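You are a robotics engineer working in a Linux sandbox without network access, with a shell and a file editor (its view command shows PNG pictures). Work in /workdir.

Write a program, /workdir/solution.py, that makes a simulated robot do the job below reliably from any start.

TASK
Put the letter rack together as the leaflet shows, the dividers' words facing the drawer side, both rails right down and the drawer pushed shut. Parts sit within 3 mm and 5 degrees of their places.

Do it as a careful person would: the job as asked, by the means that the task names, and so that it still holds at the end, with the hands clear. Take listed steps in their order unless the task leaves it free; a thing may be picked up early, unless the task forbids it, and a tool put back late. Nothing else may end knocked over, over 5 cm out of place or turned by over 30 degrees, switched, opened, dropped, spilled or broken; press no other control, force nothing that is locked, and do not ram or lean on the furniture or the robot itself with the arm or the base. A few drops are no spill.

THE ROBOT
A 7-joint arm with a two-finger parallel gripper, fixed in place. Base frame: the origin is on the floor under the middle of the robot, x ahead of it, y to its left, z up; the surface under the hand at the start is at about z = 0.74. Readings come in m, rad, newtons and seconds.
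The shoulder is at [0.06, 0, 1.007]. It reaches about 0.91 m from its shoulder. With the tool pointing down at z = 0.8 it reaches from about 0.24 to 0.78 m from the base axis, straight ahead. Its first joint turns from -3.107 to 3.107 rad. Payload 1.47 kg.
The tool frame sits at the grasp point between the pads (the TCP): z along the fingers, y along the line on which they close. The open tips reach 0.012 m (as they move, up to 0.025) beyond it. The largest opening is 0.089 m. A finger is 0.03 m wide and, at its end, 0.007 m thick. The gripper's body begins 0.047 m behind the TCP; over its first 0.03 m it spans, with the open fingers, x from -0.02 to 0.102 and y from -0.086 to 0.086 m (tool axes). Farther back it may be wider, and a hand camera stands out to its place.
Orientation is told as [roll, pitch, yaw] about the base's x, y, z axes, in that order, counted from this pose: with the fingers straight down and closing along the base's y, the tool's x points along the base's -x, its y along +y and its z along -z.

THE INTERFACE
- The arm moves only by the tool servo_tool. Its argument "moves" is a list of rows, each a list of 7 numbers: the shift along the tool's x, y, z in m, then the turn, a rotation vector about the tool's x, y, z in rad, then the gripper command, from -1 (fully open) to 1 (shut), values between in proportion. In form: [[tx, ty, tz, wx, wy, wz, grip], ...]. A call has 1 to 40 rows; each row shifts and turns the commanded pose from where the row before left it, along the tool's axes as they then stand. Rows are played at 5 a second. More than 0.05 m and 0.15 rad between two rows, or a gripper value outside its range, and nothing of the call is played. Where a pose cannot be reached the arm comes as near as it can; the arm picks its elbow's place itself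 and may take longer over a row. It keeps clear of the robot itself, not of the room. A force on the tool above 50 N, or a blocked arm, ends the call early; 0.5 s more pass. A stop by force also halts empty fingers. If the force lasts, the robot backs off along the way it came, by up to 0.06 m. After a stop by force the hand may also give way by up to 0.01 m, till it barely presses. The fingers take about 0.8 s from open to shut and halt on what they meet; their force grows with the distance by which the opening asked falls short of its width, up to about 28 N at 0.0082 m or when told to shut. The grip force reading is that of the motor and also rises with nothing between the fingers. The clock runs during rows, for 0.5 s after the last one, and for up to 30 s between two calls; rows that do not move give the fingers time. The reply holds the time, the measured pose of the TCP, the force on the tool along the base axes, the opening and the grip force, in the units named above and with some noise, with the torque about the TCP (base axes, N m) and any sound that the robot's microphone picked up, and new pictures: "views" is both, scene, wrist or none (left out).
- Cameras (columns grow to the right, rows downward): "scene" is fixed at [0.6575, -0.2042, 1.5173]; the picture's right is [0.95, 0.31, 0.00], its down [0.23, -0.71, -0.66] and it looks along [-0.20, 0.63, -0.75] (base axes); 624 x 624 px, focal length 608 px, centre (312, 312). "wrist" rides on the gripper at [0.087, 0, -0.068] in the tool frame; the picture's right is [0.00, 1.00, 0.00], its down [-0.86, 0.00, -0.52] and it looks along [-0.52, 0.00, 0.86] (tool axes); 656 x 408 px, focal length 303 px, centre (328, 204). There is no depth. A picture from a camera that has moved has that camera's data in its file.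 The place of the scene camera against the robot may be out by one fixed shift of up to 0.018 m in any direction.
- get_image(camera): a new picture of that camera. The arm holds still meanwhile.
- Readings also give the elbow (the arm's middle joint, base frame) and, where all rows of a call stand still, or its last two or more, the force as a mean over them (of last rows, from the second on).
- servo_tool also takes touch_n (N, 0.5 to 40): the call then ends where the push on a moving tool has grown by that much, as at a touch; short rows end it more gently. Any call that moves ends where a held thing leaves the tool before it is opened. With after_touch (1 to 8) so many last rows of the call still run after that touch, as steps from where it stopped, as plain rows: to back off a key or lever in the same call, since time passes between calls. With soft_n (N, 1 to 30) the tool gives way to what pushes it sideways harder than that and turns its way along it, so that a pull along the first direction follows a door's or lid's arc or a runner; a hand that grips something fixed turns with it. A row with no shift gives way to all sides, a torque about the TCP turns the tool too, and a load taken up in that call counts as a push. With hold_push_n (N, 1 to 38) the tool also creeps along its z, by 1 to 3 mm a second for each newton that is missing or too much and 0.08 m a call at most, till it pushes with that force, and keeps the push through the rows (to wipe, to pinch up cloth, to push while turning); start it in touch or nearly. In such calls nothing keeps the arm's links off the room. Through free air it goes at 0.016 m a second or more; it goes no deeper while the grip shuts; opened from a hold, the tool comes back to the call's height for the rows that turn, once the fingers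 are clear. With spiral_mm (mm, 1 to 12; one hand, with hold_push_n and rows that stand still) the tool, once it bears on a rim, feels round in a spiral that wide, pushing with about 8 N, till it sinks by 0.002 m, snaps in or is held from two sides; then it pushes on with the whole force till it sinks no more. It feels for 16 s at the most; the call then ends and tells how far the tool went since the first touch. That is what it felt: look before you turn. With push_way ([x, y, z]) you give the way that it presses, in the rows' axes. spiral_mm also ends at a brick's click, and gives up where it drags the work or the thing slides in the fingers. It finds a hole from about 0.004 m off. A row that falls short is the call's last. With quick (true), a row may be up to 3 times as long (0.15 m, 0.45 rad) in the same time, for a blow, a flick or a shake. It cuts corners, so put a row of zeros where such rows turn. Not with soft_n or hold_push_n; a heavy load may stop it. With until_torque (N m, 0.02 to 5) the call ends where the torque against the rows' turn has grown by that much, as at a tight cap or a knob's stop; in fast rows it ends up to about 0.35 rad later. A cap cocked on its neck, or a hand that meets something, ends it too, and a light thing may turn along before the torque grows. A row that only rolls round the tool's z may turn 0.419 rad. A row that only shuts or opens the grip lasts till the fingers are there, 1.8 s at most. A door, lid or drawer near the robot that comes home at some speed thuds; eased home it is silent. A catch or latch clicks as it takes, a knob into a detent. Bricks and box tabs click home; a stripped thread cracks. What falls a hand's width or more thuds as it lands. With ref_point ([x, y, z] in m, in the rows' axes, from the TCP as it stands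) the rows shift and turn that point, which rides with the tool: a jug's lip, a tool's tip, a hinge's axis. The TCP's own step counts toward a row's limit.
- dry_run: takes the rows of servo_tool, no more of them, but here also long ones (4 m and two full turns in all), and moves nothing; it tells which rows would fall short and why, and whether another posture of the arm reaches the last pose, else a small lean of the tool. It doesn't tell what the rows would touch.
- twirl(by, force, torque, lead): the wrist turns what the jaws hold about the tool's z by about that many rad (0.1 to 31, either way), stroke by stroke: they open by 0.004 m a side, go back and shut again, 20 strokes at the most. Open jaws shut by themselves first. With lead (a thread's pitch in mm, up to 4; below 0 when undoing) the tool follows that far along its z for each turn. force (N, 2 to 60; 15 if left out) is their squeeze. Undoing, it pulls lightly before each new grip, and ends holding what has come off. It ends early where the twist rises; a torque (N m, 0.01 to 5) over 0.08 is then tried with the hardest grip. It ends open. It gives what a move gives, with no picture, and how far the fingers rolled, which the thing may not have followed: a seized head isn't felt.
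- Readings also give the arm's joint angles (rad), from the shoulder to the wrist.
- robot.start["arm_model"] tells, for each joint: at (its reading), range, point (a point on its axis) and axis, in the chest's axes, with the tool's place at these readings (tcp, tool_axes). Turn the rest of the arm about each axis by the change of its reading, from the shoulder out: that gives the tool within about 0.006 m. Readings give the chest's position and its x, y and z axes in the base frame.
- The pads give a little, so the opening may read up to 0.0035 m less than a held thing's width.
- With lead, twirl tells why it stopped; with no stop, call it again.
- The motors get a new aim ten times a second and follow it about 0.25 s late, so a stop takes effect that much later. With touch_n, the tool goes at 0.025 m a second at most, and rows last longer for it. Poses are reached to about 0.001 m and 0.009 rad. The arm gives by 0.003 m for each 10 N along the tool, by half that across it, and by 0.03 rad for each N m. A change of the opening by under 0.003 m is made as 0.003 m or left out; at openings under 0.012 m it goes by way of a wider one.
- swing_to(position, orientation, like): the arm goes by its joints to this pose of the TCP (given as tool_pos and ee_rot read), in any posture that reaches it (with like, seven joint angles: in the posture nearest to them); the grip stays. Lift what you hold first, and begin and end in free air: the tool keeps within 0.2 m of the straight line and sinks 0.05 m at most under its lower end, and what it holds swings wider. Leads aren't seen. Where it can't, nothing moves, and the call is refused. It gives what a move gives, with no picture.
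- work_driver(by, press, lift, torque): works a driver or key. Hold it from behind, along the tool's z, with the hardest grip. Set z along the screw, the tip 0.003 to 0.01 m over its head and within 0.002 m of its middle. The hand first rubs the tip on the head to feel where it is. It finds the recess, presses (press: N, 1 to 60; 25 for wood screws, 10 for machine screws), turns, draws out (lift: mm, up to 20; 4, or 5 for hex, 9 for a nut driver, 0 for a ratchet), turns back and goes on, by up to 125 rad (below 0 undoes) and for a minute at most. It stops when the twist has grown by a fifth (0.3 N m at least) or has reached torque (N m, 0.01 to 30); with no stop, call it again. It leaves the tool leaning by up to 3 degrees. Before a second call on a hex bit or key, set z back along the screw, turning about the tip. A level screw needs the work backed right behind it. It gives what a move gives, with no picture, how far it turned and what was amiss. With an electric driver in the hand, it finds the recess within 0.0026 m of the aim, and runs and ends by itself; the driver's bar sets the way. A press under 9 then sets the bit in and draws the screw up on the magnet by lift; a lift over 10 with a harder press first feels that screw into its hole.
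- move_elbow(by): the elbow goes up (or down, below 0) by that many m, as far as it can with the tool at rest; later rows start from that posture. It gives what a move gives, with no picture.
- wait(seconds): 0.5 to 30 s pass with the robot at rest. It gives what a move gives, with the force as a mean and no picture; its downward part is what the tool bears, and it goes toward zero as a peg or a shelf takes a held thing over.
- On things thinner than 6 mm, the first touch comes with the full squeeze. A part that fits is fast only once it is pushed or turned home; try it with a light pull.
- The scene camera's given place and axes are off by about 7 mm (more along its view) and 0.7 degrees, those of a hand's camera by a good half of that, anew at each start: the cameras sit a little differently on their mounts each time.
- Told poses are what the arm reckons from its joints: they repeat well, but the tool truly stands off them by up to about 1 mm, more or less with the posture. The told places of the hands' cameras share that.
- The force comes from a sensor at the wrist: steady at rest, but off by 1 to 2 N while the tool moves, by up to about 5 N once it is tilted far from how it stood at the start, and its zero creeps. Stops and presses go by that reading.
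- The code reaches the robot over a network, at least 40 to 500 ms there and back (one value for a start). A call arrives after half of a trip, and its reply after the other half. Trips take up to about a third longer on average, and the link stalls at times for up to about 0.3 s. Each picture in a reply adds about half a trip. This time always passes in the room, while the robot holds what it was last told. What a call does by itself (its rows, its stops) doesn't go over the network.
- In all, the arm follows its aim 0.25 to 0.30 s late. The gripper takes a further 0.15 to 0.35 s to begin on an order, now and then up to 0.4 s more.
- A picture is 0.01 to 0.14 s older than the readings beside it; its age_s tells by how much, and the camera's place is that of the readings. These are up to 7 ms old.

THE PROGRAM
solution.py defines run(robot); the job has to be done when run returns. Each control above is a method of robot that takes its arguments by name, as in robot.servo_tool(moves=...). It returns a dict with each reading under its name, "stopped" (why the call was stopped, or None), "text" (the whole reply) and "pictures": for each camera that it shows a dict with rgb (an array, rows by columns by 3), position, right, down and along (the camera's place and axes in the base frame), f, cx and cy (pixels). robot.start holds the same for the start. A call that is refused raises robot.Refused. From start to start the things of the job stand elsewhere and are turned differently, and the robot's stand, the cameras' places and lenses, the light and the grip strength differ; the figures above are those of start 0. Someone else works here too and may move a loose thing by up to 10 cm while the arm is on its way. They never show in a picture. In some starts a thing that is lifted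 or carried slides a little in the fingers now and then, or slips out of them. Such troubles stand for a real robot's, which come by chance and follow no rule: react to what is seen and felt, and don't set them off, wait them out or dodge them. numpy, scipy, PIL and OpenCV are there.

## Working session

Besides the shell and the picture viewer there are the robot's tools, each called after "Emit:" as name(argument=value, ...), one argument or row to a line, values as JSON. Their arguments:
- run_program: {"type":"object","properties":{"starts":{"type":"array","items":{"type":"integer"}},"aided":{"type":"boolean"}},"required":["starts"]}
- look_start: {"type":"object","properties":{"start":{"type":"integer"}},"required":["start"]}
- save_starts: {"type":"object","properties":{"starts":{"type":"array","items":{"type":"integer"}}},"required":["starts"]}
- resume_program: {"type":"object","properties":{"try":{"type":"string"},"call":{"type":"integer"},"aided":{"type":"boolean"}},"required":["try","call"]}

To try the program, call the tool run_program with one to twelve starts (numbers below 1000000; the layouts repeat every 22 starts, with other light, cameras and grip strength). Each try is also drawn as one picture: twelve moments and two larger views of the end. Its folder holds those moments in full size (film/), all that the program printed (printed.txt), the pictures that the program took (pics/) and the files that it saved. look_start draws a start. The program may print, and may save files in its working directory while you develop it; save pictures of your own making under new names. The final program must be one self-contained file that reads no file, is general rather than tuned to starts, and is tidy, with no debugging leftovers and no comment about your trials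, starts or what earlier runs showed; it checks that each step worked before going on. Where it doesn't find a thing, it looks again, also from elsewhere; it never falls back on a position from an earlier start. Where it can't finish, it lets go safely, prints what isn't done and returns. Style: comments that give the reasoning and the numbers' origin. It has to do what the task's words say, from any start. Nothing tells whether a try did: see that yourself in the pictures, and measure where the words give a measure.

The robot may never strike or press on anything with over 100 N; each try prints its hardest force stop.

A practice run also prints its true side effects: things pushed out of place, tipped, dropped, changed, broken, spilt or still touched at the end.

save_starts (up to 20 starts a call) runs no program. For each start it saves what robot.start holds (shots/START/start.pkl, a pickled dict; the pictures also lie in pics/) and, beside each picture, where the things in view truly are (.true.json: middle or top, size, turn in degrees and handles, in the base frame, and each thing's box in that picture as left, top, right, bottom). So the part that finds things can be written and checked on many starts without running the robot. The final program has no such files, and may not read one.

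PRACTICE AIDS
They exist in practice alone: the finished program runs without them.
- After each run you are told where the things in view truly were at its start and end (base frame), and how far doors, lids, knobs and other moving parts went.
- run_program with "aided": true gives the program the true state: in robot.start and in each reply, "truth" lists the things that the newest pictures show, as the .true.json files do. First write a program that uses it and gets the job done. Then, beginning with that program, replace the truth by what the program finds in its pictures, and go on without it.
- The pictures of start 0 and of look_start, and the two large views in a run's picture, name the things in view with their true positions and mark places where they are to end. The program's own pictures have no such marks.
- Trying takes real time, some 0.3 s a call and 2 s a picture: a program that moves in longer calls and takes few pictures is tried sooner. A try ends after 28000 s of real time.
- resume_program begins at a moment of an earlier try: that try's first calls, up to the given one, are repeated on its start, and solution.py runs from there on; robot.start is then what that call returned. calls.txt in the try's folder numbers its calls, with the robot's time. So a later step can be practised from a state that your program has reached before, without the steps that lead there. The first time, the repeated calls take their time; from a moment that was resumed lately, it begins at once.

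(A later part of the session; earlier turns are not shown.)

```bash
cd /workdir && cat src/d_arm.py src/e_kit.py src/a_geom.py
```

```text
# ----------------------------------------------------------------------------
# Moving: straight lines for short moves, arcs round the shoulder for long ones.
# ----------------------------------------------------------------------------

DOWN = pose(np.diag([-1.0, 1, -1]))           # the tool's axes where ee_rot reads zero
OUTWARD = pose(np.diag([1.0, -1, -1]))        # fingers down, the camera on the +x side
FULL_OPENING = 0.089
SPIN_LIMIT = 2.6                              # joint 7 ends at 3.05 rad; the elbow's sway takes the rest


class Trouble(Exception):
    """A step did not work out; the text says how."""


class Arm:
    def __init__(self, robot):
        self.robot = robot
        start = robot.start
        self.shoulder = np.array(start["chest position"]) + start["arm_model"]["point"][1]
        self.read(start)
        self.aim = self.tool                  # the commanded pose, from which rows count
        self.grip = -1.0
        self.free_force = self.force

    def read(self, reply):
        self.reply = reply
        self.tool = pose(Rotation.from_euler("xyz", reply["ee_rot"]).as_matrix(), reply["tool_pos"]) @ DOWN
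        self.opening = reply["opening"]
        self.force = np.array(reply.get("mean force", reply["wrist_force"]))
        self.stopped = reply.get("stopped") or ("out of reach" if "out of reach" in reply.get("text", "") else None)

    def slack(self, T):
        """How much farther the arm could stretch at this pose. From the arm's model: the
        wrist lies 0.247 m behind the TCP and 0.076 m off its axis, 0.649 m out at most."""
        wrist = T[:3, 3] - 0.247 * T[:3, 2] - self.shoulder
        lengthwise = wrist @ T[:3, 2]
        return 0.649 - np.hypot(lengthwise, size(wrist - lengthwise * T[:3, 2]) - 0.076)

    def bearing(self, point):
        """The direction and the level distance of a point from the shoulder."""
        x, y = (point - self.shoulder)[:2]
        return np.arctan2(y, x), np.hypot(x, y)

    def radial(self, direction, distance, z):
        """An upright frame at that place, its x pointing away from the shoulder."""
        return shift(*self.shoulder[:2]) @ turn(z=direction) @ shift(distance, 0, z)

    def to_polar(self, T):
        """Direction, distance, height, two angles of lean, and the spin about the fingers.
        The spin is 0 with the camera outward, which is the middle of joint 7's range."""
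        direction, distance = self.bearing(T[:3, 3])
        local = turn(z=-direction) @ T @ OUTWARD
        axis = np.cross([0, 0, 1], local[:3, 2])
        lean = axis / (size(axis) + 1e-12) * np.arctan2(size(axis), local[2, 2])
        return np.array([direction, distance, T[2, 3], *lean[:2], heading(turn(*-lean) @ local)])

    def from_polar(self, polar):
        return self.radial(*polar[:3]) @ turn(*polar[3:5]) @ turn(z=polar[5]) @ OUTWARD

    def reaches(self, T):
        """Whether the arm is neither stretched out, nor folded up, nor wound up at a pose."""
        return (self.slack(T) > 6 * MM and self.bearing(carry(T, [0, 0, -0.247]))[1] > 0.15
                and abs(self.to_polar(T)[5]) < SPIN_LIMIT - 0.25 * tilt(T @ OUTWARD))

    def unwind(self, z):
        """Swing to the posture that all moves here count on: elbow up, joint 7 in mid-range."""
        direction = self.bearing(self.tool[:3, 3])[0]
        goal = self.from_polar([direction, 0.45, z, 0, 0, 0])
        angles = Rotation.from_matrix((goal @ DOWN)[:3, :3]).as_euler("xyz")
        self.read(self.robot.swing_to(position=goal[:3, 3].tolist(), orientation=angles.tolist(),
                                      like=[float(direction), 0, 0, 1.6, 0, 1.5, 0]))
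        self.aim = self.tool

    def move(self, *goals, pace=25 * MM, rest=0, **options):
        """Go straight through the goals, by pace in each row. Tells whether it got there."""
        path = [self.aim]
        for goal in goals:
            here = path[-1]
            change = between(here, goal)
            # A turn counts as the way of a point 0.2 m off.
            count = int(np.ceil(max(size(change[:3]), 0.2 * size(change[3:]), 1e-9) / pace))
            path += [blend(here, goal, (k + 1) / count) for k in range(count)]
        path += [path[-1]] * rest
        for first in range(0, len(path) - 1, 40):
            piece = path[first:first + 41]
            rows = [[*between(a, b).tolist(), self.grip] for a, b in zip(piece, piece[1:])]
            self.read(self.robot.servo_tool(moves=rows, **options))
            self.aim = piece[-1]
            if self.stopped:
                self.aim = self.where_stopped(piece)
                return False
        return True

    def where_stopped(self, path):
        """The commanded pose after a stop: on the path after a touch, else as measured."""
        if "row's line" not in self.stopped:
            return self.tool
        fine = [blend(a, b, share) for a, b in zip(path, path[1:]) for share in np.linspace(0, 1, 21)]
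        return min(fine, key=lambda T: size(T[:3, 3] - self.tool[:3, 3]))

    def rest(self, **options):
        """Stand still in free air, for a steady force reading or a picture. The count of
        the commanded pose drifts by a millimetre or two, so it is drawn to the measured one."""
        self.move(rest=2, **options)
        self.aim = blend(self.aim, self.tool, 0.5)
        self.free_force = self.force

    def push(self, way):
        """The force (N) with which the tool bears along a direction."""
        return (self.free_force - self.force) @ way

    def nudge(self, way, **options):
        return self.move(shift(*way) @ self.aim, **options)

    def feel(self, *goals, force=6.0, pace=5 * MM):
        """Go through the goals, but stop at a touch. Tells whether the way was free."""
        return self.move(*goals, pace=pace, touch_n=force)

    def trim(self, goal, point, ways):
        """Go to a pose so that a point of the load is true along the given ways. The motors'
        aims come in steps of 1 mm and half a degree, so it may take a few small tries."""
        in_hand = carry(inverse(goal), point)
        if not self.feel(goal):
            return False
        for _ in range(4):
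            miss = (point - carry(self.tool, in_hand)) @ ways.T
            if np.abs(miss).max() < 0.3 * MM:
                break
            if not self.nudge(0.8 * miss @ ways):
                return False
        return True

    def open_to(self, opening):
        self.grip = float(1 - 2 * opening / FULL_OPENING)
        self.move(rest=1)


# ----------------------------------------------------------------------------
# The kit: where each part goes, how it can be held, and how it can rest.
# ----------------------------------------------------------------------------

Hold = namedtuple("Hold", "pose width")       # the tool in a part's frame; the part's width there
APPROACH, RELEASE = 16 * MM, 8 * MM           # by how much more than that the fingers open
LEANS = range(-136, 137, 8)

RECESS = np.array([RECESS_X, RECESS_Y, 0]) * MM
MOUTH_X = sum(MOUTH_XS) / 2
DRAWER_SEAT = shift(MOUTH_X * MM, (-BASE_Y - DRAWER_FACE) * MM, MOUTH_ZS[0] * MM)


def grasp(x, y, z, width, spin, lean=0, beyond=0, frame=np.eye(4)):
    """The fingertips round a point, or so far beyond it (mm). spin turns the camera from +x;
    lean tilts the wrist away from the camera's side (degrees)."""
    tips = frame @ shift(x * MM, y * MM, z * MM) @ turn(z=spin * DEG) @ turn(y=-lean * DEG) @ OUTWARD
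    return Hold(tips @ shift(z=beyond * MM - tip_length(width * MM)), width * MM)


def pinches(points, width, spins=(0, 180), beyond=0):
    return [grasp(*point, width, spin, lean, beyond) for point in points for lean in LEANS for spin in spins]


def edge_holds(z, width, corners):
    """Holds for a board that lies flat: the pads take two opposite edges, and their low
    corners, at the given x for each lean, stay 0.5 mm above what it lies on."""
    return [grasp(x - 15 * np.cos(lean * DEG), face * z, 15 * np.sin(lean * DEG) - 2.5, width, 180, lean,
                  frame=turn(z=end) @ turn(x=face * np.pi / 2))
            for lean, x in corners.items() for end in (0, np.pi) for face in (1, -1)]


def board_rests(on_end):
    """A flat board is set up in two stages: by its edges onto one end, then by its faces."""
    return [[turn(y=on_end), turn(y=-on_end)], [turn(x=np.pi / 2), turn(x=-np.pi / 2)]]


class Part(Thing):
    def __init__(self, name, shape, seats, grasps, holds, rests, short=np.eye(4)):
        super().__init__(name, shape)
        self.seats = seats                    # the like poses that it may have on the base
        self.short = short                    # the shift from those to where it is let go
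        self.grasps = grasps                  # the holds by which it is put in, the best first
        self.holds = grasps + holds           # all holds
        # Its attitudes on the table, each with the number of stages to standing upright.
        self.rests = []
        for stage, attitudes in enumerate([[np.eye(4)], *rests]):
            for attitude in attitudes:
                points = carry(attitude, shape.skin)
                low, high = points.min(0), points.max(0)
                self.rests.append((stage, shift(*-(low + high)[:2] / 2, -low[2]) @ attitude))


def make_divider(colour, slot_y):
    top = DIVIDER_TOPS[colour]
    # More than 24 mm down, the flare of the fingers would meet the taller neighbour.
    grasps = [grasp(0, 0, top - 24, 6, spin) for spin in (180, 0)]
    holds = pinches([(x, 0, top - 22) for x in (0, -28, 28)] + [(x, 0, 24) for x in (-66, 66)], 6)
    # Only the lowest one balances on the end of an ear; the others rest on ear and crown.
    on_end = np.pi / 2 + np.arctan2(82 - 42.5, top - 3.5 - 40) * (top > 80)
    return Part(f"{colour} divider", divider_shape(colour, top),
                [shift(SLOT_X * MM, slot_y * MM, (BASE_TOP - TAB) * MM)], grasps,
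                holds + edge_holds(26, 28, {45: 59, 35: 60, 0: 79}), board_rests(on_end))


def make_rail(name, shape, x):
    # Beside the tall dividers the hand may have to keep to the rail's front end, or lean.
    grasps = [grasp(along, 0, RAIL_TOP - 15, 6, spin, lean)
              for lean in (0, 10, 20, 30) for along in (0, -12, 12, -24, 24, -36, 36) for spin in (0, 180)]
    holds = pinches([(0, 0, 22), (-40, 0, 22), (40, 0, 22), (-36, 0, 33), (36, 0, 33)], 6)
    seats = [shift(x * MM, 0, BASE_TOP * MM) @ turn(z=yaw) for yaw in (np.pi / 2, -np.pi / 2)]
    # The fingers would meet the dividers' ears, so a rail is let go 9 mm high.
    return Part(name, shape, seats, grasps, holds + edge_holds(RAIL_TOP / 2, RAIL_TOP, {45: 0, 35: 0, 0: 15}),
                board_rests(np.pi / 2), shift(z=9 * MM))


def make_drawer():
    # It is held by its sides near the front, and so can be slid in till 44 mm are left.
    grasps = [grasp(0, -13 + 0.4 * lean, 9 + 0.26 * lean, 50, spin, lean)
              for lean in (0, 10, 20) for spin in (90, -90)]
    holds = pinches([(0, y, z) for y in (-10, 25) for z in (6, 16)], 50, (90, -90))
    return Part("drawer", drawer_shape(), [DRAWER_SEAT], grasps, holds, [[turn(x=-np.pi / 2)]], shift(y=-44 * MM))


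def make_cup():
    # It often stands beyond the reach of the upright hand.
    grasps = [grasp(0, 0, CUP_TOP - 20, 2 * CUP_R, 0, lean, 10) for lean in range(0, 51, 5)]
    holds = pinches([(0, 0, CUP_TOP - 25), (0, 0, 25)], 2 * CUP_R, beyond=8)
    floor = shift(*RECESS + (BASE_TOP - RECESS_DEPTH) * MM * UP)
    return Part("pen cup", cup_shape(), [floor @ turn(z=yaw * DEG) for yaw in range(0, 360, 20)],
                grasps, holds, [[turn(y=np.pi / 2)]])
from collections import Counter, namedtuple
from functools import cache
from itertools import groupby, islice

import cv2
import numpy as np
from scipy import fft, ndimage
from scipy.spatial import ConvexHull, cKDTree
from scipy.spatial.transform import Rotation

MM = 1e-3
DEG = np.pi / 180
UP = np.array([0, 0, 1.0])
UNITS = np.array([MM, MM, MM, DEG, DEG, DEG])


# ----------------------------------------------------------------------------
# Poses are 4 x 4 matrices, so that they chain from left to right with "@".
# ----------------------------------------------------------------------------

def pose(axes=np.eye(3), place=(0, 0, 0)):
    T = np.eye(4)
    T[:3, :3], T[:3, 3] = axes, place
    return T


def shift(x=0.0, y=0.0, z=0.0):
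    return pose(place=(x, y, z))


def turn(x=0.0, y=0.0, z=0.0):
    return pose(Rotation.from_rotvec([x, y, z]).as_matrix())


def step(six):
    """The pose of a shift (three numbers) and a rotation vector (three more)."""
    return shift(*six[:3]) @ turn(*six[3:6])


def between(A, B):
    """The six numbers that lead from pose A to pose B, along A's axes."""
    D = inverse(A) @ B
    return np.r_[D[:3, 3], Rotation.from_matrix(D[:3, :3]).as_rotvec()]


def blend(A, B, share):
    return A @ step(share * between(A, B))


def inverse(T):
    return pose(T[:3, :3].T, -T[:3, :3].T @ T[:3, 3])


def carry(T, points):
    return np.asarray(points, float) @ T[:3, :3].T + T[:3, 3]


def heading(T):
    return np.arctan2(T[1, 0], T[0, 0])


def tilt(T):
    return np.arctan2(size(T[:2, 2]), T[2, 2])


def levelled(T, z):
    """The upright pose at height z that has the same place and heading."""
    return shift(*T[:2, 3], z) @ turn(z=heading(T))


def flat(points):
    """Places on the table are complex numbers, x + iy, so that a product turns them."""
    return points[..., 0] + 1j * points[..., 1]


def wrap(angle):
    return (angle + np.pi) % (2 * np.pi) - np.pi


def size(vector):
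    return np.linalg.norm(vector, axis=-1)


class Solid:
    """A convex body, kept as the planes round its corners."""

    def __init__(self, corners):
        self.corners = np.array(corners, float) * MM
        planes = np.unique(ConvexHull(self.corners).equations.round(7), axis=0)
        self.normals, self.offsets = planes[:, :3], -planes[:, 3]

    def gap(self, points):
        """How far each point is outside, at least (below 0: inside)."""
        return (points @ self.normals.T - self.offsets).max(-1)

    def hides(self, points, eye, grow):
        """Whether the lines of sight from the points to the eye run through the body."""
        room = self.offsets + grow - points @ self.normals.T
        rate = (eye - points) @ self.normals.T
        at = room / np.where(np.abs(rate) < 1e-12, 1e-12, rate)
        return np.where(rate <= -1e-12, at, 0).max(1) < np.where(rate > -1e-12, at, 1).min(1).clip(max=1)

    def skin(self):
        """Points spread over the surface; on bulky bodies they lie farther apart."""
        low, high = self.corners.min(0), self.corners.max(0)
        spacing = max(8 * MM, (high - low).min() / 5)
        lines = [np.linspace(a, b, int(np.ceil((b - a) / spacing)) + 1) for a, b in zip(low, high)]
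        grid = np.stack(np.meshgrid(*lines), -1).reshape(-1, 3)
        gap = self.gap(grid)
        return np.vstack([grid[(gap < 0.1 * MM) & (gap > -0.7 * spacing)], self.corners])
```

```bash
cd /workdir && cat src/c_vision.py
```

```text
# ----------------------------------------------------------------------------
# Seeing: a coarse search over the table, then a fit of the shapes' edges.
# ----------------------------------------------------------------------------

# Colours as limits on log(R/G), log(B/G) and log(G), all relative to the table's wood,
# which takes out the light and the camera's cast. A row (a, b, g, c) asks that
# a log(R/G) + b log(B/G) + g log(G) > c; each limit lies midway to the nearest other colour.
COLOURS = {"blue": [(0, 1, 0, 0.45), (-1, 0, 0, 0.2), (0, 0, -1, -0.35)],
           "green": [(-1, 0, 0, 0.22), (-1, -1, 0, 0.2)],
           "yellow": [(0, -1, 0, 0.27), (-1, 0, 0, -0.25)],
           "red": [(1, 0, 0, 0.32)],
           "brown": [(2, 2, 0, 0.09), (1, 0, 0, -0.15), (-1, 0, 0, -0.35), (0, 0, -0.5, -0.05)],
           "white": [(0, 1, 0, 0.13), (-1, 0, 0, 0.05), (0, 0, 1, 0.1)],
           "pale": [(-2, 0, 0, 0.07), (1, 0, 0, -0.35), (0, -1, 0, -0.22)],
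           "wood": [(1, 0, 0, -0.15), (-1, 0, 0, -0.17), (0, 1, 0, -0.25), (-1, -1, 0, -0.12), (0, 0, 1, -1.0)]}

GAMMA = 2.2                                   # light against a picture's grey values
CELL = 3 * MM                                 # the search's grid

# How far a pose may be from what is expected: along x, y, z, then about x, y, z.
ROUGH = np.array([10 * MM] * 3 + [1 * DEG, 1 * DEG, 5 * DEG])                  # before calibrating
STANDING = np.array([10 * MM, 10 * MM, 0.5 * MM, 0.15 * DEG, 0.15 * DEG, 5 * DEG])
UPRIGHT = np.array([10 * MM, 10 * MM, 1 * MM, 1.5 * DEG, 0.3 * DEG, 5 * DEG])      # a plate with play
ANYHOW = np.array([10 * MM] * 3 + [10 * DEG] * 3)
AGAIN = np.array([2 * MM, 2 * MM, 0.5 * MM, 0.15 * DEG, 0.15 * DEG, 0.5 * DEG])    # from another posture
SEATED = np.array([3 * MM, 3 * MM, 3 * MM, 2 * DEG, 2 * DEG, 2 * DEG])
HELD = np.array([1 * MM, 0.5 * MM, 0.2 * MM, 0.5 * DEG, 0.15 * DEG, 0.5 * DEG])  # the pads close along y
SLID = np.array([2 * MM, 0.5 * MM, 3 * MM, 0.5 * DEG, 2 * DEG, 0.5 * DEG])
FIXED = np.full(6, 1e-7)
MOUNT = np.array([4 * MM] * 3 + [0.5 * DEG] * 3 + [0.006])    # the camera on the hand; focal length
TRUST = 10.0                                  # per px squared: an edge is found to 0.2 or 0.3 px
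JITTER = np.array([0.3 * MM] * 3 + [0.06 * DEG] * 3)          # a told pose against the true one


class View:
    """A picture of the wrist camera, with the hand's pose and opening at that time."""

    def __init__(self, picture, tool, opening):
        self.raw = picture["rgb"].astype(np.float32)
        self.focal = picture["f"]
        self.centre = np.array([picture["cx"], picture["cy"]]) - 0.5     # as an array index
        self.tool = tool
        self.hand = hand_shape(round(opening / MM)).solids[-6:]
        self.jitter = np.zeros(6)
        self.light = self.rgb = None

    def balance(self, wood):
        """Scale the colours so that the table's wood is 1. A lens blurs light, not grey
        values, so edges are sought in the light; else bright things would seem larger."""
        self.light = cv2.GaussianBlur(((self.raw + 1) / np.float32(wood)) ** GAMMA, (0, 0), 0.6)
        self.rgb = self.light ** (1 / GAMMA)
        return self

    def tints(self):
        logs = np.log(cv2.GaussianBlur(self.rgb, (0, 0), 0.7))
        return np.dstack([logs[..., 0] - logs[..., 1], logs[..., 2] - logs[..., 1], logs[..., 1]])

    def colour(self, name):
        """From 0 to 1: how surely each pixel has this colour."""
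        limits = np.float32(COLOURS[name])
        return np.clip((self.tints() @ limits[:, :3].T - limits[:, 3]).min(-1) / 0.1 + 0.5, 0, 1)

    def contains(self, pixels, border=4):
        return ((pixels > border) & (pixels < np.array(self.raw.shape[1::-1]) - 1 - border)).all(-1)


def sample(image, pixels, how=cv2.INTER_LINEAR):
    """The image's values at an array of pixel places, which has two or three axes."""
    grid = np.float32(pixels if pixels.ndim == 3 else pixels[:, None])
    values = cv2.remap(image, grid[..., 0], grid[..., 1], how, borderMode=cv2.BORDER_REPLICATE)
    return values if pixels.ndim == 3 else values[:, 0]


def nearest_edges(image, pixels, normals, window):
    """Along each normal: the distance (px) to the likeliest colour step, and its contrast."""
    reach = np.arange(-window - 1.5, window + 1.6, 0.5)
    line = pixels[:, None] + reach[:, None] * normals[:, None]
    beside = (normals[:, ::-1] * [-1, 1])[:, None]
    profile = sum(sample(image, line + k * beside, cv2.INTER_CUBIC) for k in (-1, 0, 1)) / 3
    slope, reach = size(profile[:, 2:] - profile[:, :-2]), reach[1:-1]
    peaks = (slope[:, 1:-1] >= slope[:, 2:]) & (slope[:, 1:-1] > slope[:, :-2])
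    brightness = np.maximum(profile[:, 2:-2].mean(-1), 0.03)
    contrast = peaks * slope[:, 1:-1] / (GAMMA * brightness ** (1 - 1 / GAMMA))     # in grey values
    merit = np.sqrt(contrast) * np.exp(-0.5 * (reach[1:-1] / window) ** 2)
    rows, best = np.arange(len(pixels)), merit.argmax(1) + 1
    left, top, right = (slope[rows, best + k] for k in (-1, 0, 1))
    offset = reach[best] + 0.25 * (left - right) / np.minimum(left - 2 * top + right, -1e-6)
    return offset, contrast[rows, best - 1]


class Eyes:
    def __init__(self, picture, tool):
        # The camera's place is always reckoned from the tool's: its own told place wanders
        # against that by a millimetre or two, which would move what the hand holds.
        axes = np.column_stack([picture["right"], picture["down"], picture["along"]])
        self.lens = inverse(tool) @ pose(Rotation.from_matrix(axes).as_matrix(), picture["position"])
        self.mount = np.zeros(7)              # the error of that, see MOUNT
        self.things = []                      # all that may hide something

    def camera(self, view):
        return view.tool @ self.lens @ step(self.mount[:6] + view.jitter)

    def project(self, view, points):
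        """Pixel places of points in the base frame, and the points in the camera's frame."""
        local = carry(inverse(self.camera(view)), points)
        focal = view.focal * (1 + self.mount[6])
        return focal * local[..., :2] / np.maximum(local[..., 2:], 1 * MM) + view.centre, local

    def in_sight(self, view, points, things):
        """Which points are in the picture and behind neither the fingers nor the things."""
        seen = view.contains(self.project(view, points)[0])
        eye = self.camera(view)[:3, 3]
        # A thing shrinks a little so as not to hide its own edges; the fingers grow,
        # so that their edges are not taken for a part's.
        bodies = [(view.tool, view.hand, 1.5 * MM)]
        bodies += [(t.place(view.tool), t.shape.solids, -0.15 * MM) for t in things if t.at is not None]
        for place, solids, grow in bodies:
            back = inverse(place)
            local, local_eye = carry(back, points), carry(back, eye)
            for solid in solids:
                seen[seen] = ~solid.hides(local[seen], local_eye, grow)
        return seen

    def plan_view(self, views, cue, grid):
        """A cue's strength over a level grid of points, as the views' mean."""
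        total, count = 0, 0
        for view in views:
            pixels = self.project(view, grid)[0]
            coarse = grid[::4, ::4]
            seen = self.in_sight(view, coarse.reshape(-1, 3), []).reshape(coarse.shape[:2])
            seen = np.kron(seen, np.ones((4, 4), np.float32))[:grid.shape[0], :grid.shape[1]]
            if cue == "edge":
                plan = sample(view.rgb, pixels)
                gx, gy = (cv2.Sobel(plan, -1, *order) / 8 for order in ((0, 1), (1, 0)))
                across = ((gx + 1j * gy) ** 2).sum(-1)
                # Clear edges count alike, whatever their contrast; wood grain stays under 0.04.
                strength = -across / (np.abs(across) + 0.06 ** 2)
            else:
                # Where another divider is in the way, the picture says nothing either way.
                own = view.colour(cue)
                other = sum(view.colour(name) for name in DIVIDER_TOPS if name != cue)
                strength = sample(np.clip(2 * own + other * (cue in DIVIDER_TOPS), 0, 2) - 1, pixels)
            total, count = total + strength * seen, count + seen
        mean = ndimage.gaussian_filter(total / np.maximum(count, 1), 1.2)
        return mean[::2, ::2].astype(np.complex64)

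    def search(self, shape, views, middle, reach, count):
        """The likeliest poses of an upright shape with its foot at middle's height."""
        extent = max(size(points[:, :2]).max() for _, points, _ in shape.cues)
        cells = fft.next_fast_len(int(2 * (reach + extent) / CELL))
        line = (np.arange(2 * cells) - cells) * CELL / 2
        level = np.stack(np.meshgrid(line, line, [0.0], indexing="ij"), -1)[:, :, 0] + middle
        spectra = [fft.fft2(self.plan_view(views, cue, level + [0, 0, points[0, 2]]))
                   for cue, points, _ in shape.cues]
        yaws = np.arange(0, shape.span + 1e-6, CELL / extent)
        best, best_yaw = np.full((cells, cells), -np.inf), np.zeros((cells, cells))
        for yaw in yaws:
            product = 0
            for spectrum, (cue, points, weights) in zip(spectra, shape.cues):
                index = np.round(carry(turn(z=yaw), points)[:, :2] / CELL).astype(int)
                pattern = np.zeros((cells, cells), np.complex64)
                np.add.at(pattern, tuple(index.T), weights * (np.exp(2j * yaw) if cue == "edge" else 1))
                product = product + spectrum * fft.fft2(pattern).conj()
            score = fft.ifft2(product).real
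            best_yaw[score > best] = yaw
            best = np.maximum(best, score)
        level = level[::2, ::2]
        peaks = (best == ndimage.maximum_filter(best, 7)) & (size(level - middle) < reach)
        order = np.argsort(-best[peaks])[:count]
        best /= sum(np.abs(weights).sum() for _, _, weights in shape.cues)
        return [(shift(*level[peaks][k]) @ turn(z=best_yaw[peaks][k]), best[peaks][k]) for k in order]

    def evidence(self, view, colour):
        """For each pixel: 1 if it has the colour and no known part accounts for that, 0 if
        it tells nothing, as a finger or a known thing may be in the way, else -1."""
        image = 2 * view.colour(colour) - 1
        bodies = [(view.tool, view.hand, True)]
        bodies += [(t.place(view.tool), t.shape.solids, next(iter(t.shape.paint), None) == colour)
                   for t in self.things if t.at is not None]
        covered = np.zeros((2, *image.shape), np.uint8)
        for place, solids, blind in bodies:
            for solid in solids:
                pixels, local = self.project(view, carry(place, solid.corners))
                if local[:, 2].min() > 10 * MM:
                    cv2.fillConvexPoly(covered[int(blind)], cv2.convexHull(np.int32(pixels.round())), 1)
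        hidden, blind = (cv2.dilate(layer, np.ones((3, 3))) for layer in covered)
        return np.pad((np.maximum(image, hidden - 1.0) * (1 - blind))[8:-8, 8:-8], 8).astype(np.float32)

    def vote(self, views, images, points):
        """The mean of the views' images at an array of points with three axes."""
        return np.mean([sample(image, self.project(view, points)[0]) for view, image in zip(views, images)], 0)

    def hunt(self, shape, views, masks, grid, count):
        """The likeliest poses of a part that lies anyhow among the grid's points. Many
        random poses are tried, and the best climb on until their dots show their colour.
        The masks tell which pixels of each view may count for a pose."""
        random = np.random.default_rng(0)
        middle = next(iter(shape.paint.values())).mean(0)
        sharp = {colour: [np.minimum(self.evidence(view, colour), mask) for view, mask in zip(views, masks)]
                 for colour in shape.paint}

        def dots(axes, places, colour):
            return (shape.paint[colour] - middle) @ axes.transpose(0, 2, 1) + places[:, None]

        def score(axes, places, blur):
            total = 0
            for colour, images in sharp.items():
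                points = dots(axes, places, colour)
                sunk = (grid[..., 2].min() - points[..., 2].min(1)).clip(0)
                images = [cv2.GaussianBlur(image, (0, 0), blur) for image in images]
                total = total + self.vote(views, images, points).mean(1) - sunk / (20 * MM)
            return total / len(sharp)

        odds = (self.vote(views, next(iter(sharp.values())), grid).ravel() - 0.2).clip(0) ** 3
        if odds.sum() == 0:
            return []
        places = random.choice(grid.reshape(-1, 3), 30000, p=odds / odds.sum(dtype=float))
        axes = Rotation.random(len(places), random).as_matrix()
        scores = score(axes, places, 3)
        for spread, climbers in zip(np.geomspace(1, 0.05, 24), np.geomspace(400, 60, 24).astype(int)):
            best = np.argsort(-scores)[:climbers].repeat(16)
            steps = random.normal(size=(len(best), 6)) * spread * (np.arange(len(best)) % 16 > 0)[:, None]
            axes = Rotation.from_rotvec(12 * DEG * steps[:, 3:]).as_matrix() @ axes[best]
            places = places[best] + 8 * MM * steps[:, :3]
            scores = score(axes, places, 1 + 2 * spread)
            best = scores.reshape(-1, 16).argmax(1) + 16 * np.arange(climbers)
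            axes, places, scores = axes[best], places[best], scores[best]
        points = np.hstack([dots(axes, places, colour) for colour in sharp])
        kept = []
        for k in np.argsort(-scores):
            if all(cKDTree(points[other]).query(points[k])[0].max() > 10 * MM for other in kept):
                kept.append(k)
        # Colour hardly tells a rail's top from its foot, nor a cup's: the edges have to.
        return [(pose(axes[k], places[k]) @ turn(y=flip) @ shift(*-middle), scores[k])
                for k in kept[:count] for flip in (0, np.pi)]

    def match(self, view, thing, others, window):
        """The thing's edge points that the view shows: their numbers, their normals in the
        picture, and the distances and contrasts of the colour steps found there."""
        shape, place = thing.shape, thing.place(view.tool)
        points = carry(place, shape.points)
        seen = self.in_sight(view, points, others)
        if shape.span == 0:
            # A round thing's upright lines show only where the line of sight grazes it.
            sight = (carry(inverse(place), self.camera(view)[:3, 3]) - shape.points)[:, :2]
            facing = (sight * shape.points[:, :2]).sum(1) / size(sight) / size(shape.points[:, :2])
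            seen &= (shape.ways[:, 2] == 0) | (np.abs(facing) < np.sin(5 * DEG))
        index = np.flatnonzero(seen)
        if len(index) == 0:
            return index, np.zeros((0, 2)), np.zeros(0), np.zeros(0)
        pixels = self.project(view, points[index])[0]
        ways = self.project(view, carry(place, shape.points + shape.ways * 0.1 * MM)[index])[0] - pixels
        ways /= size(ways)[:, None] + 1e-12
        normals = ways[:, ::-1] * [-1, 1]
        # Edges less than 3 px apart blur into one another and would pull each other.
        a, b = cKDTree(pixels).query_pairs(4.0, output_type="ndarray").T
        apart = np.abs(((pixels[a] - pixels[b]) * normals[a]).sum(1))
        clash = (apart > 0.7) & (apart < 3) & (np.abs((ways[a] * ways[b]).sum(1)) > 0.8)
        keep = np.ones(len(index), bool)
        keep[a[clash]] = keep[b[clash]] = False
        if not keep.any():
            return index[keep], normals[keep], np.zeros(0), np.zeros(0)
        return (index[keep], normals[keep]) + nearest_edges(view.light, pixels[keep], normals[keep], window)

    def fit(self, loose, views, windows=(5, 3, 2, 1.5), calibrate=False):
        """Move things so that their edges lie on the pictures'. loose maps each thing to
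        its leeway. With calibrate the camera's mount is found as well. Gives, for each
        thing, the share of its visible edge points that then lie on a clear edge."""
        things = list(loose)
        others = things + [t for t in self.things if t not in loose]
        bodies = [(k, thing, body, seat) for k, thing in enumerate(things)
                  for body, seat in [(thing, np.eye(4)), *thing.riders.items()]]
        starts = [t.at for t in things]
        mount_at = 6 * len(things)
        # With one view the told pose's error cannot be told from the things' poses.
        leeway = np.concatenate([*loose.values(), MOUNT if calibrate else np.full(7, 1e-7),
                                 *[JITTER if len(views) > 1 else FIXED] * len(views)])
        expected = np.r_[np.zeros(mount_at), self.mount * (not calibrate), np.zeros(6 * len(views))]
        state = np.r_[np.zeros(mount_at), self.mount, np.zeros(6 * len(views))]

        def adopt():
            for k, thing in enumerate(things):
                thing.at = starts[k] @ step(state[6 * k:])
            self.mount = state[mount_at:mount_at + 7].copy()
            for k, view in enumerate(views):
                view.jitter = state[mount_at + 7 + 6 * k:][:6].copy()

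        adopt()
        for window in windows:
            slopes, misses, weights = [np.zeros((0, len(state)))], [np.zeros(0)], [np.zeros(0)]
            for v, view in enumerate(views):
                for k, thing, body, seat in bodies:
                    index, normals, miss, contrast = self.match(view, body, others, window)
                    own, place = carry(seat, body.shape.points[index]), thing.place(view.tool)
                    pixels, local = self.project(view, carry(place, own))
                    # How many pixels the point moves along its normal for each m in camera axes.
                    outward = ((pixels - view.centre) * normals).sum(1)
                    rate = np.column_stack([view.focal * normals, -outward]) / local[:, 2:]
                    own_rate = rate @ self.camera(view)[:3, :3].T @ place[:3, :3]
                    by_camera = -np.hstack([rate, np.cross(local, rate)])
                    slope = np.zeros((len(index), len(state)))
                    slope[:, 6 * k:6 * k + 6] = np.hstack([own_rate, np.cross(own, own_rate)])
                    slope[:, mount_at:mount_at + 7] = np.column_stack([by_camera, outward])
                    slope[:, mount_at + 7 + 6 * v:][:, :6] = by_camera * (not thing.held)
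                    slopes.append(slope * leeway)
                    misses.append(miss)
                    weights.append(np.clip((contrast - 0.03) / 0.12, 0, 1) * body.shape.say(index))
            slopes, misses, weights = map(np.concatenate, (slopes, misses, weights))
            change = np.zeros(len(state))
            for scale in (window / 2, window / 3, window / 4, window / 5, window / 5):
                # Cauchy weights, narrowing, so that shadows and grain lose their say.
                trust = TRUST * weights / (1 + ((misses - slopes @ change) / scale) ** 2) ** 2
                change = np.linalg.solve((slopes.T * trust) @ slopes + np.eye(len(state)),
                                         slopes.T @ (trust * misses) + (expected - state) / leeway)
            state = state + change * leeway
            adopt()
        shares = [self.agreement(thing, views, others) for thing in things]
        for view in views:
            view.jitter = np.zeros(6)
        return shares

    def agreement(self, thing, views, others):
        """The share of a thing's visible edge points that lie on a clear edge."""
        found = [self.match(view, body, others, 1.5) for view in views for body in (thing, *thing.riders)]
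        good = sum(((np.abs(miss) < 0.7) & (contrast > 0.05)).sum() for _, _, miss, contrast in found)
        return good / (sum(len(index) for index, *_ in found) + 10)


PITCH = 5 * MM                                # the grid of the table's map


class Floor:
    """A map of the table's top, less the leaflet and whatever else lies there."""

    def __init__(self, eyes, views, middle):
        self.eyes = eyes
        line = np.arange(-0.65, 0.65, PITCH)
        self.points = np.stack(np.meshgrid(line, line, [0.0], indexing="ij"), -1)[:, :, 0] + middle
        votes = np.zeros(self.points.shape[:2])
        for view in views:
            seen = eyes.in_sight(view, self.points.reshape(-1, 3), eyes.things).reshape(votes.shape)
            votes += seen * (sample(view.colour("wood"), eyes.project(view, self.points)[0]) - 0.5)
        under = self.under([(t.at, t.shape) for t in eyes.things if t.at is not None])
        # Things hide a strip round their feet, and shadows leave small gaps.
        self.top = ndimage.binary_closing((votes > 0) | ndimage.binary_dilation(under, iterations=4), iterations=3)

    def under(self, bodies):
        """The cells that lie under the bodies, which are poses with shapes."""
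        cells = np.zeros(self.points.shape[:2], np.uint8)
        for place, shape in bodies:
            corners = (carry(place, shape.bounds.corners) - self.points[0, 0])[:, 1::-1] / PITCH
            cv2.fillConvexPoly(cells, cv2.convexHull(np.int32(corners.round())), 1)
        return cells > 0

    def room(self, bodies):
        """A function that tells how far places are from the bodies and from the top's edges."""
        free = self.top & ~self.under(bodies)
        distance = PITCH * (ndimage.distance_transform_edt(free) - ndimage.distance_transform_edt(~free))

        def at(places):
            cells = (places - flat(self.points[0, 0])) / PITCH
            return ndimage.map_coordinates(distance, [cells.real, cells.imag], order=1, mode="nearest")
        return at

    def mask(self, view):
        """The pixels that have the top behind them; the room's floor is as brown as a rail."""
        corner = inverse(self.eyes.camera(view)) @ shift(*self.points[0, 0])
        lens = np.array([[view.focal, 0, view.centre[0]], [0, view.focal, view.centre[1]], [0, 0, 1]])
        return cv2.warpPerspective(np.float32(self.top), lens @ corner[:3, [1, 0, 3]] * [PITCH, PITCH, 1],
                                   view.raw.shape[1::-1])

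    def space(self, middle, reach):
        """Points over the top round middle, up to the height of a divider on its end."""
        near = self.points[self.top & (size((self.points - middle)[..., :2]) < reach)]
        return near[::1 + len(near) // 10000, None] + np.arange(1, 160, 6)[:, None] * MM * UP
```

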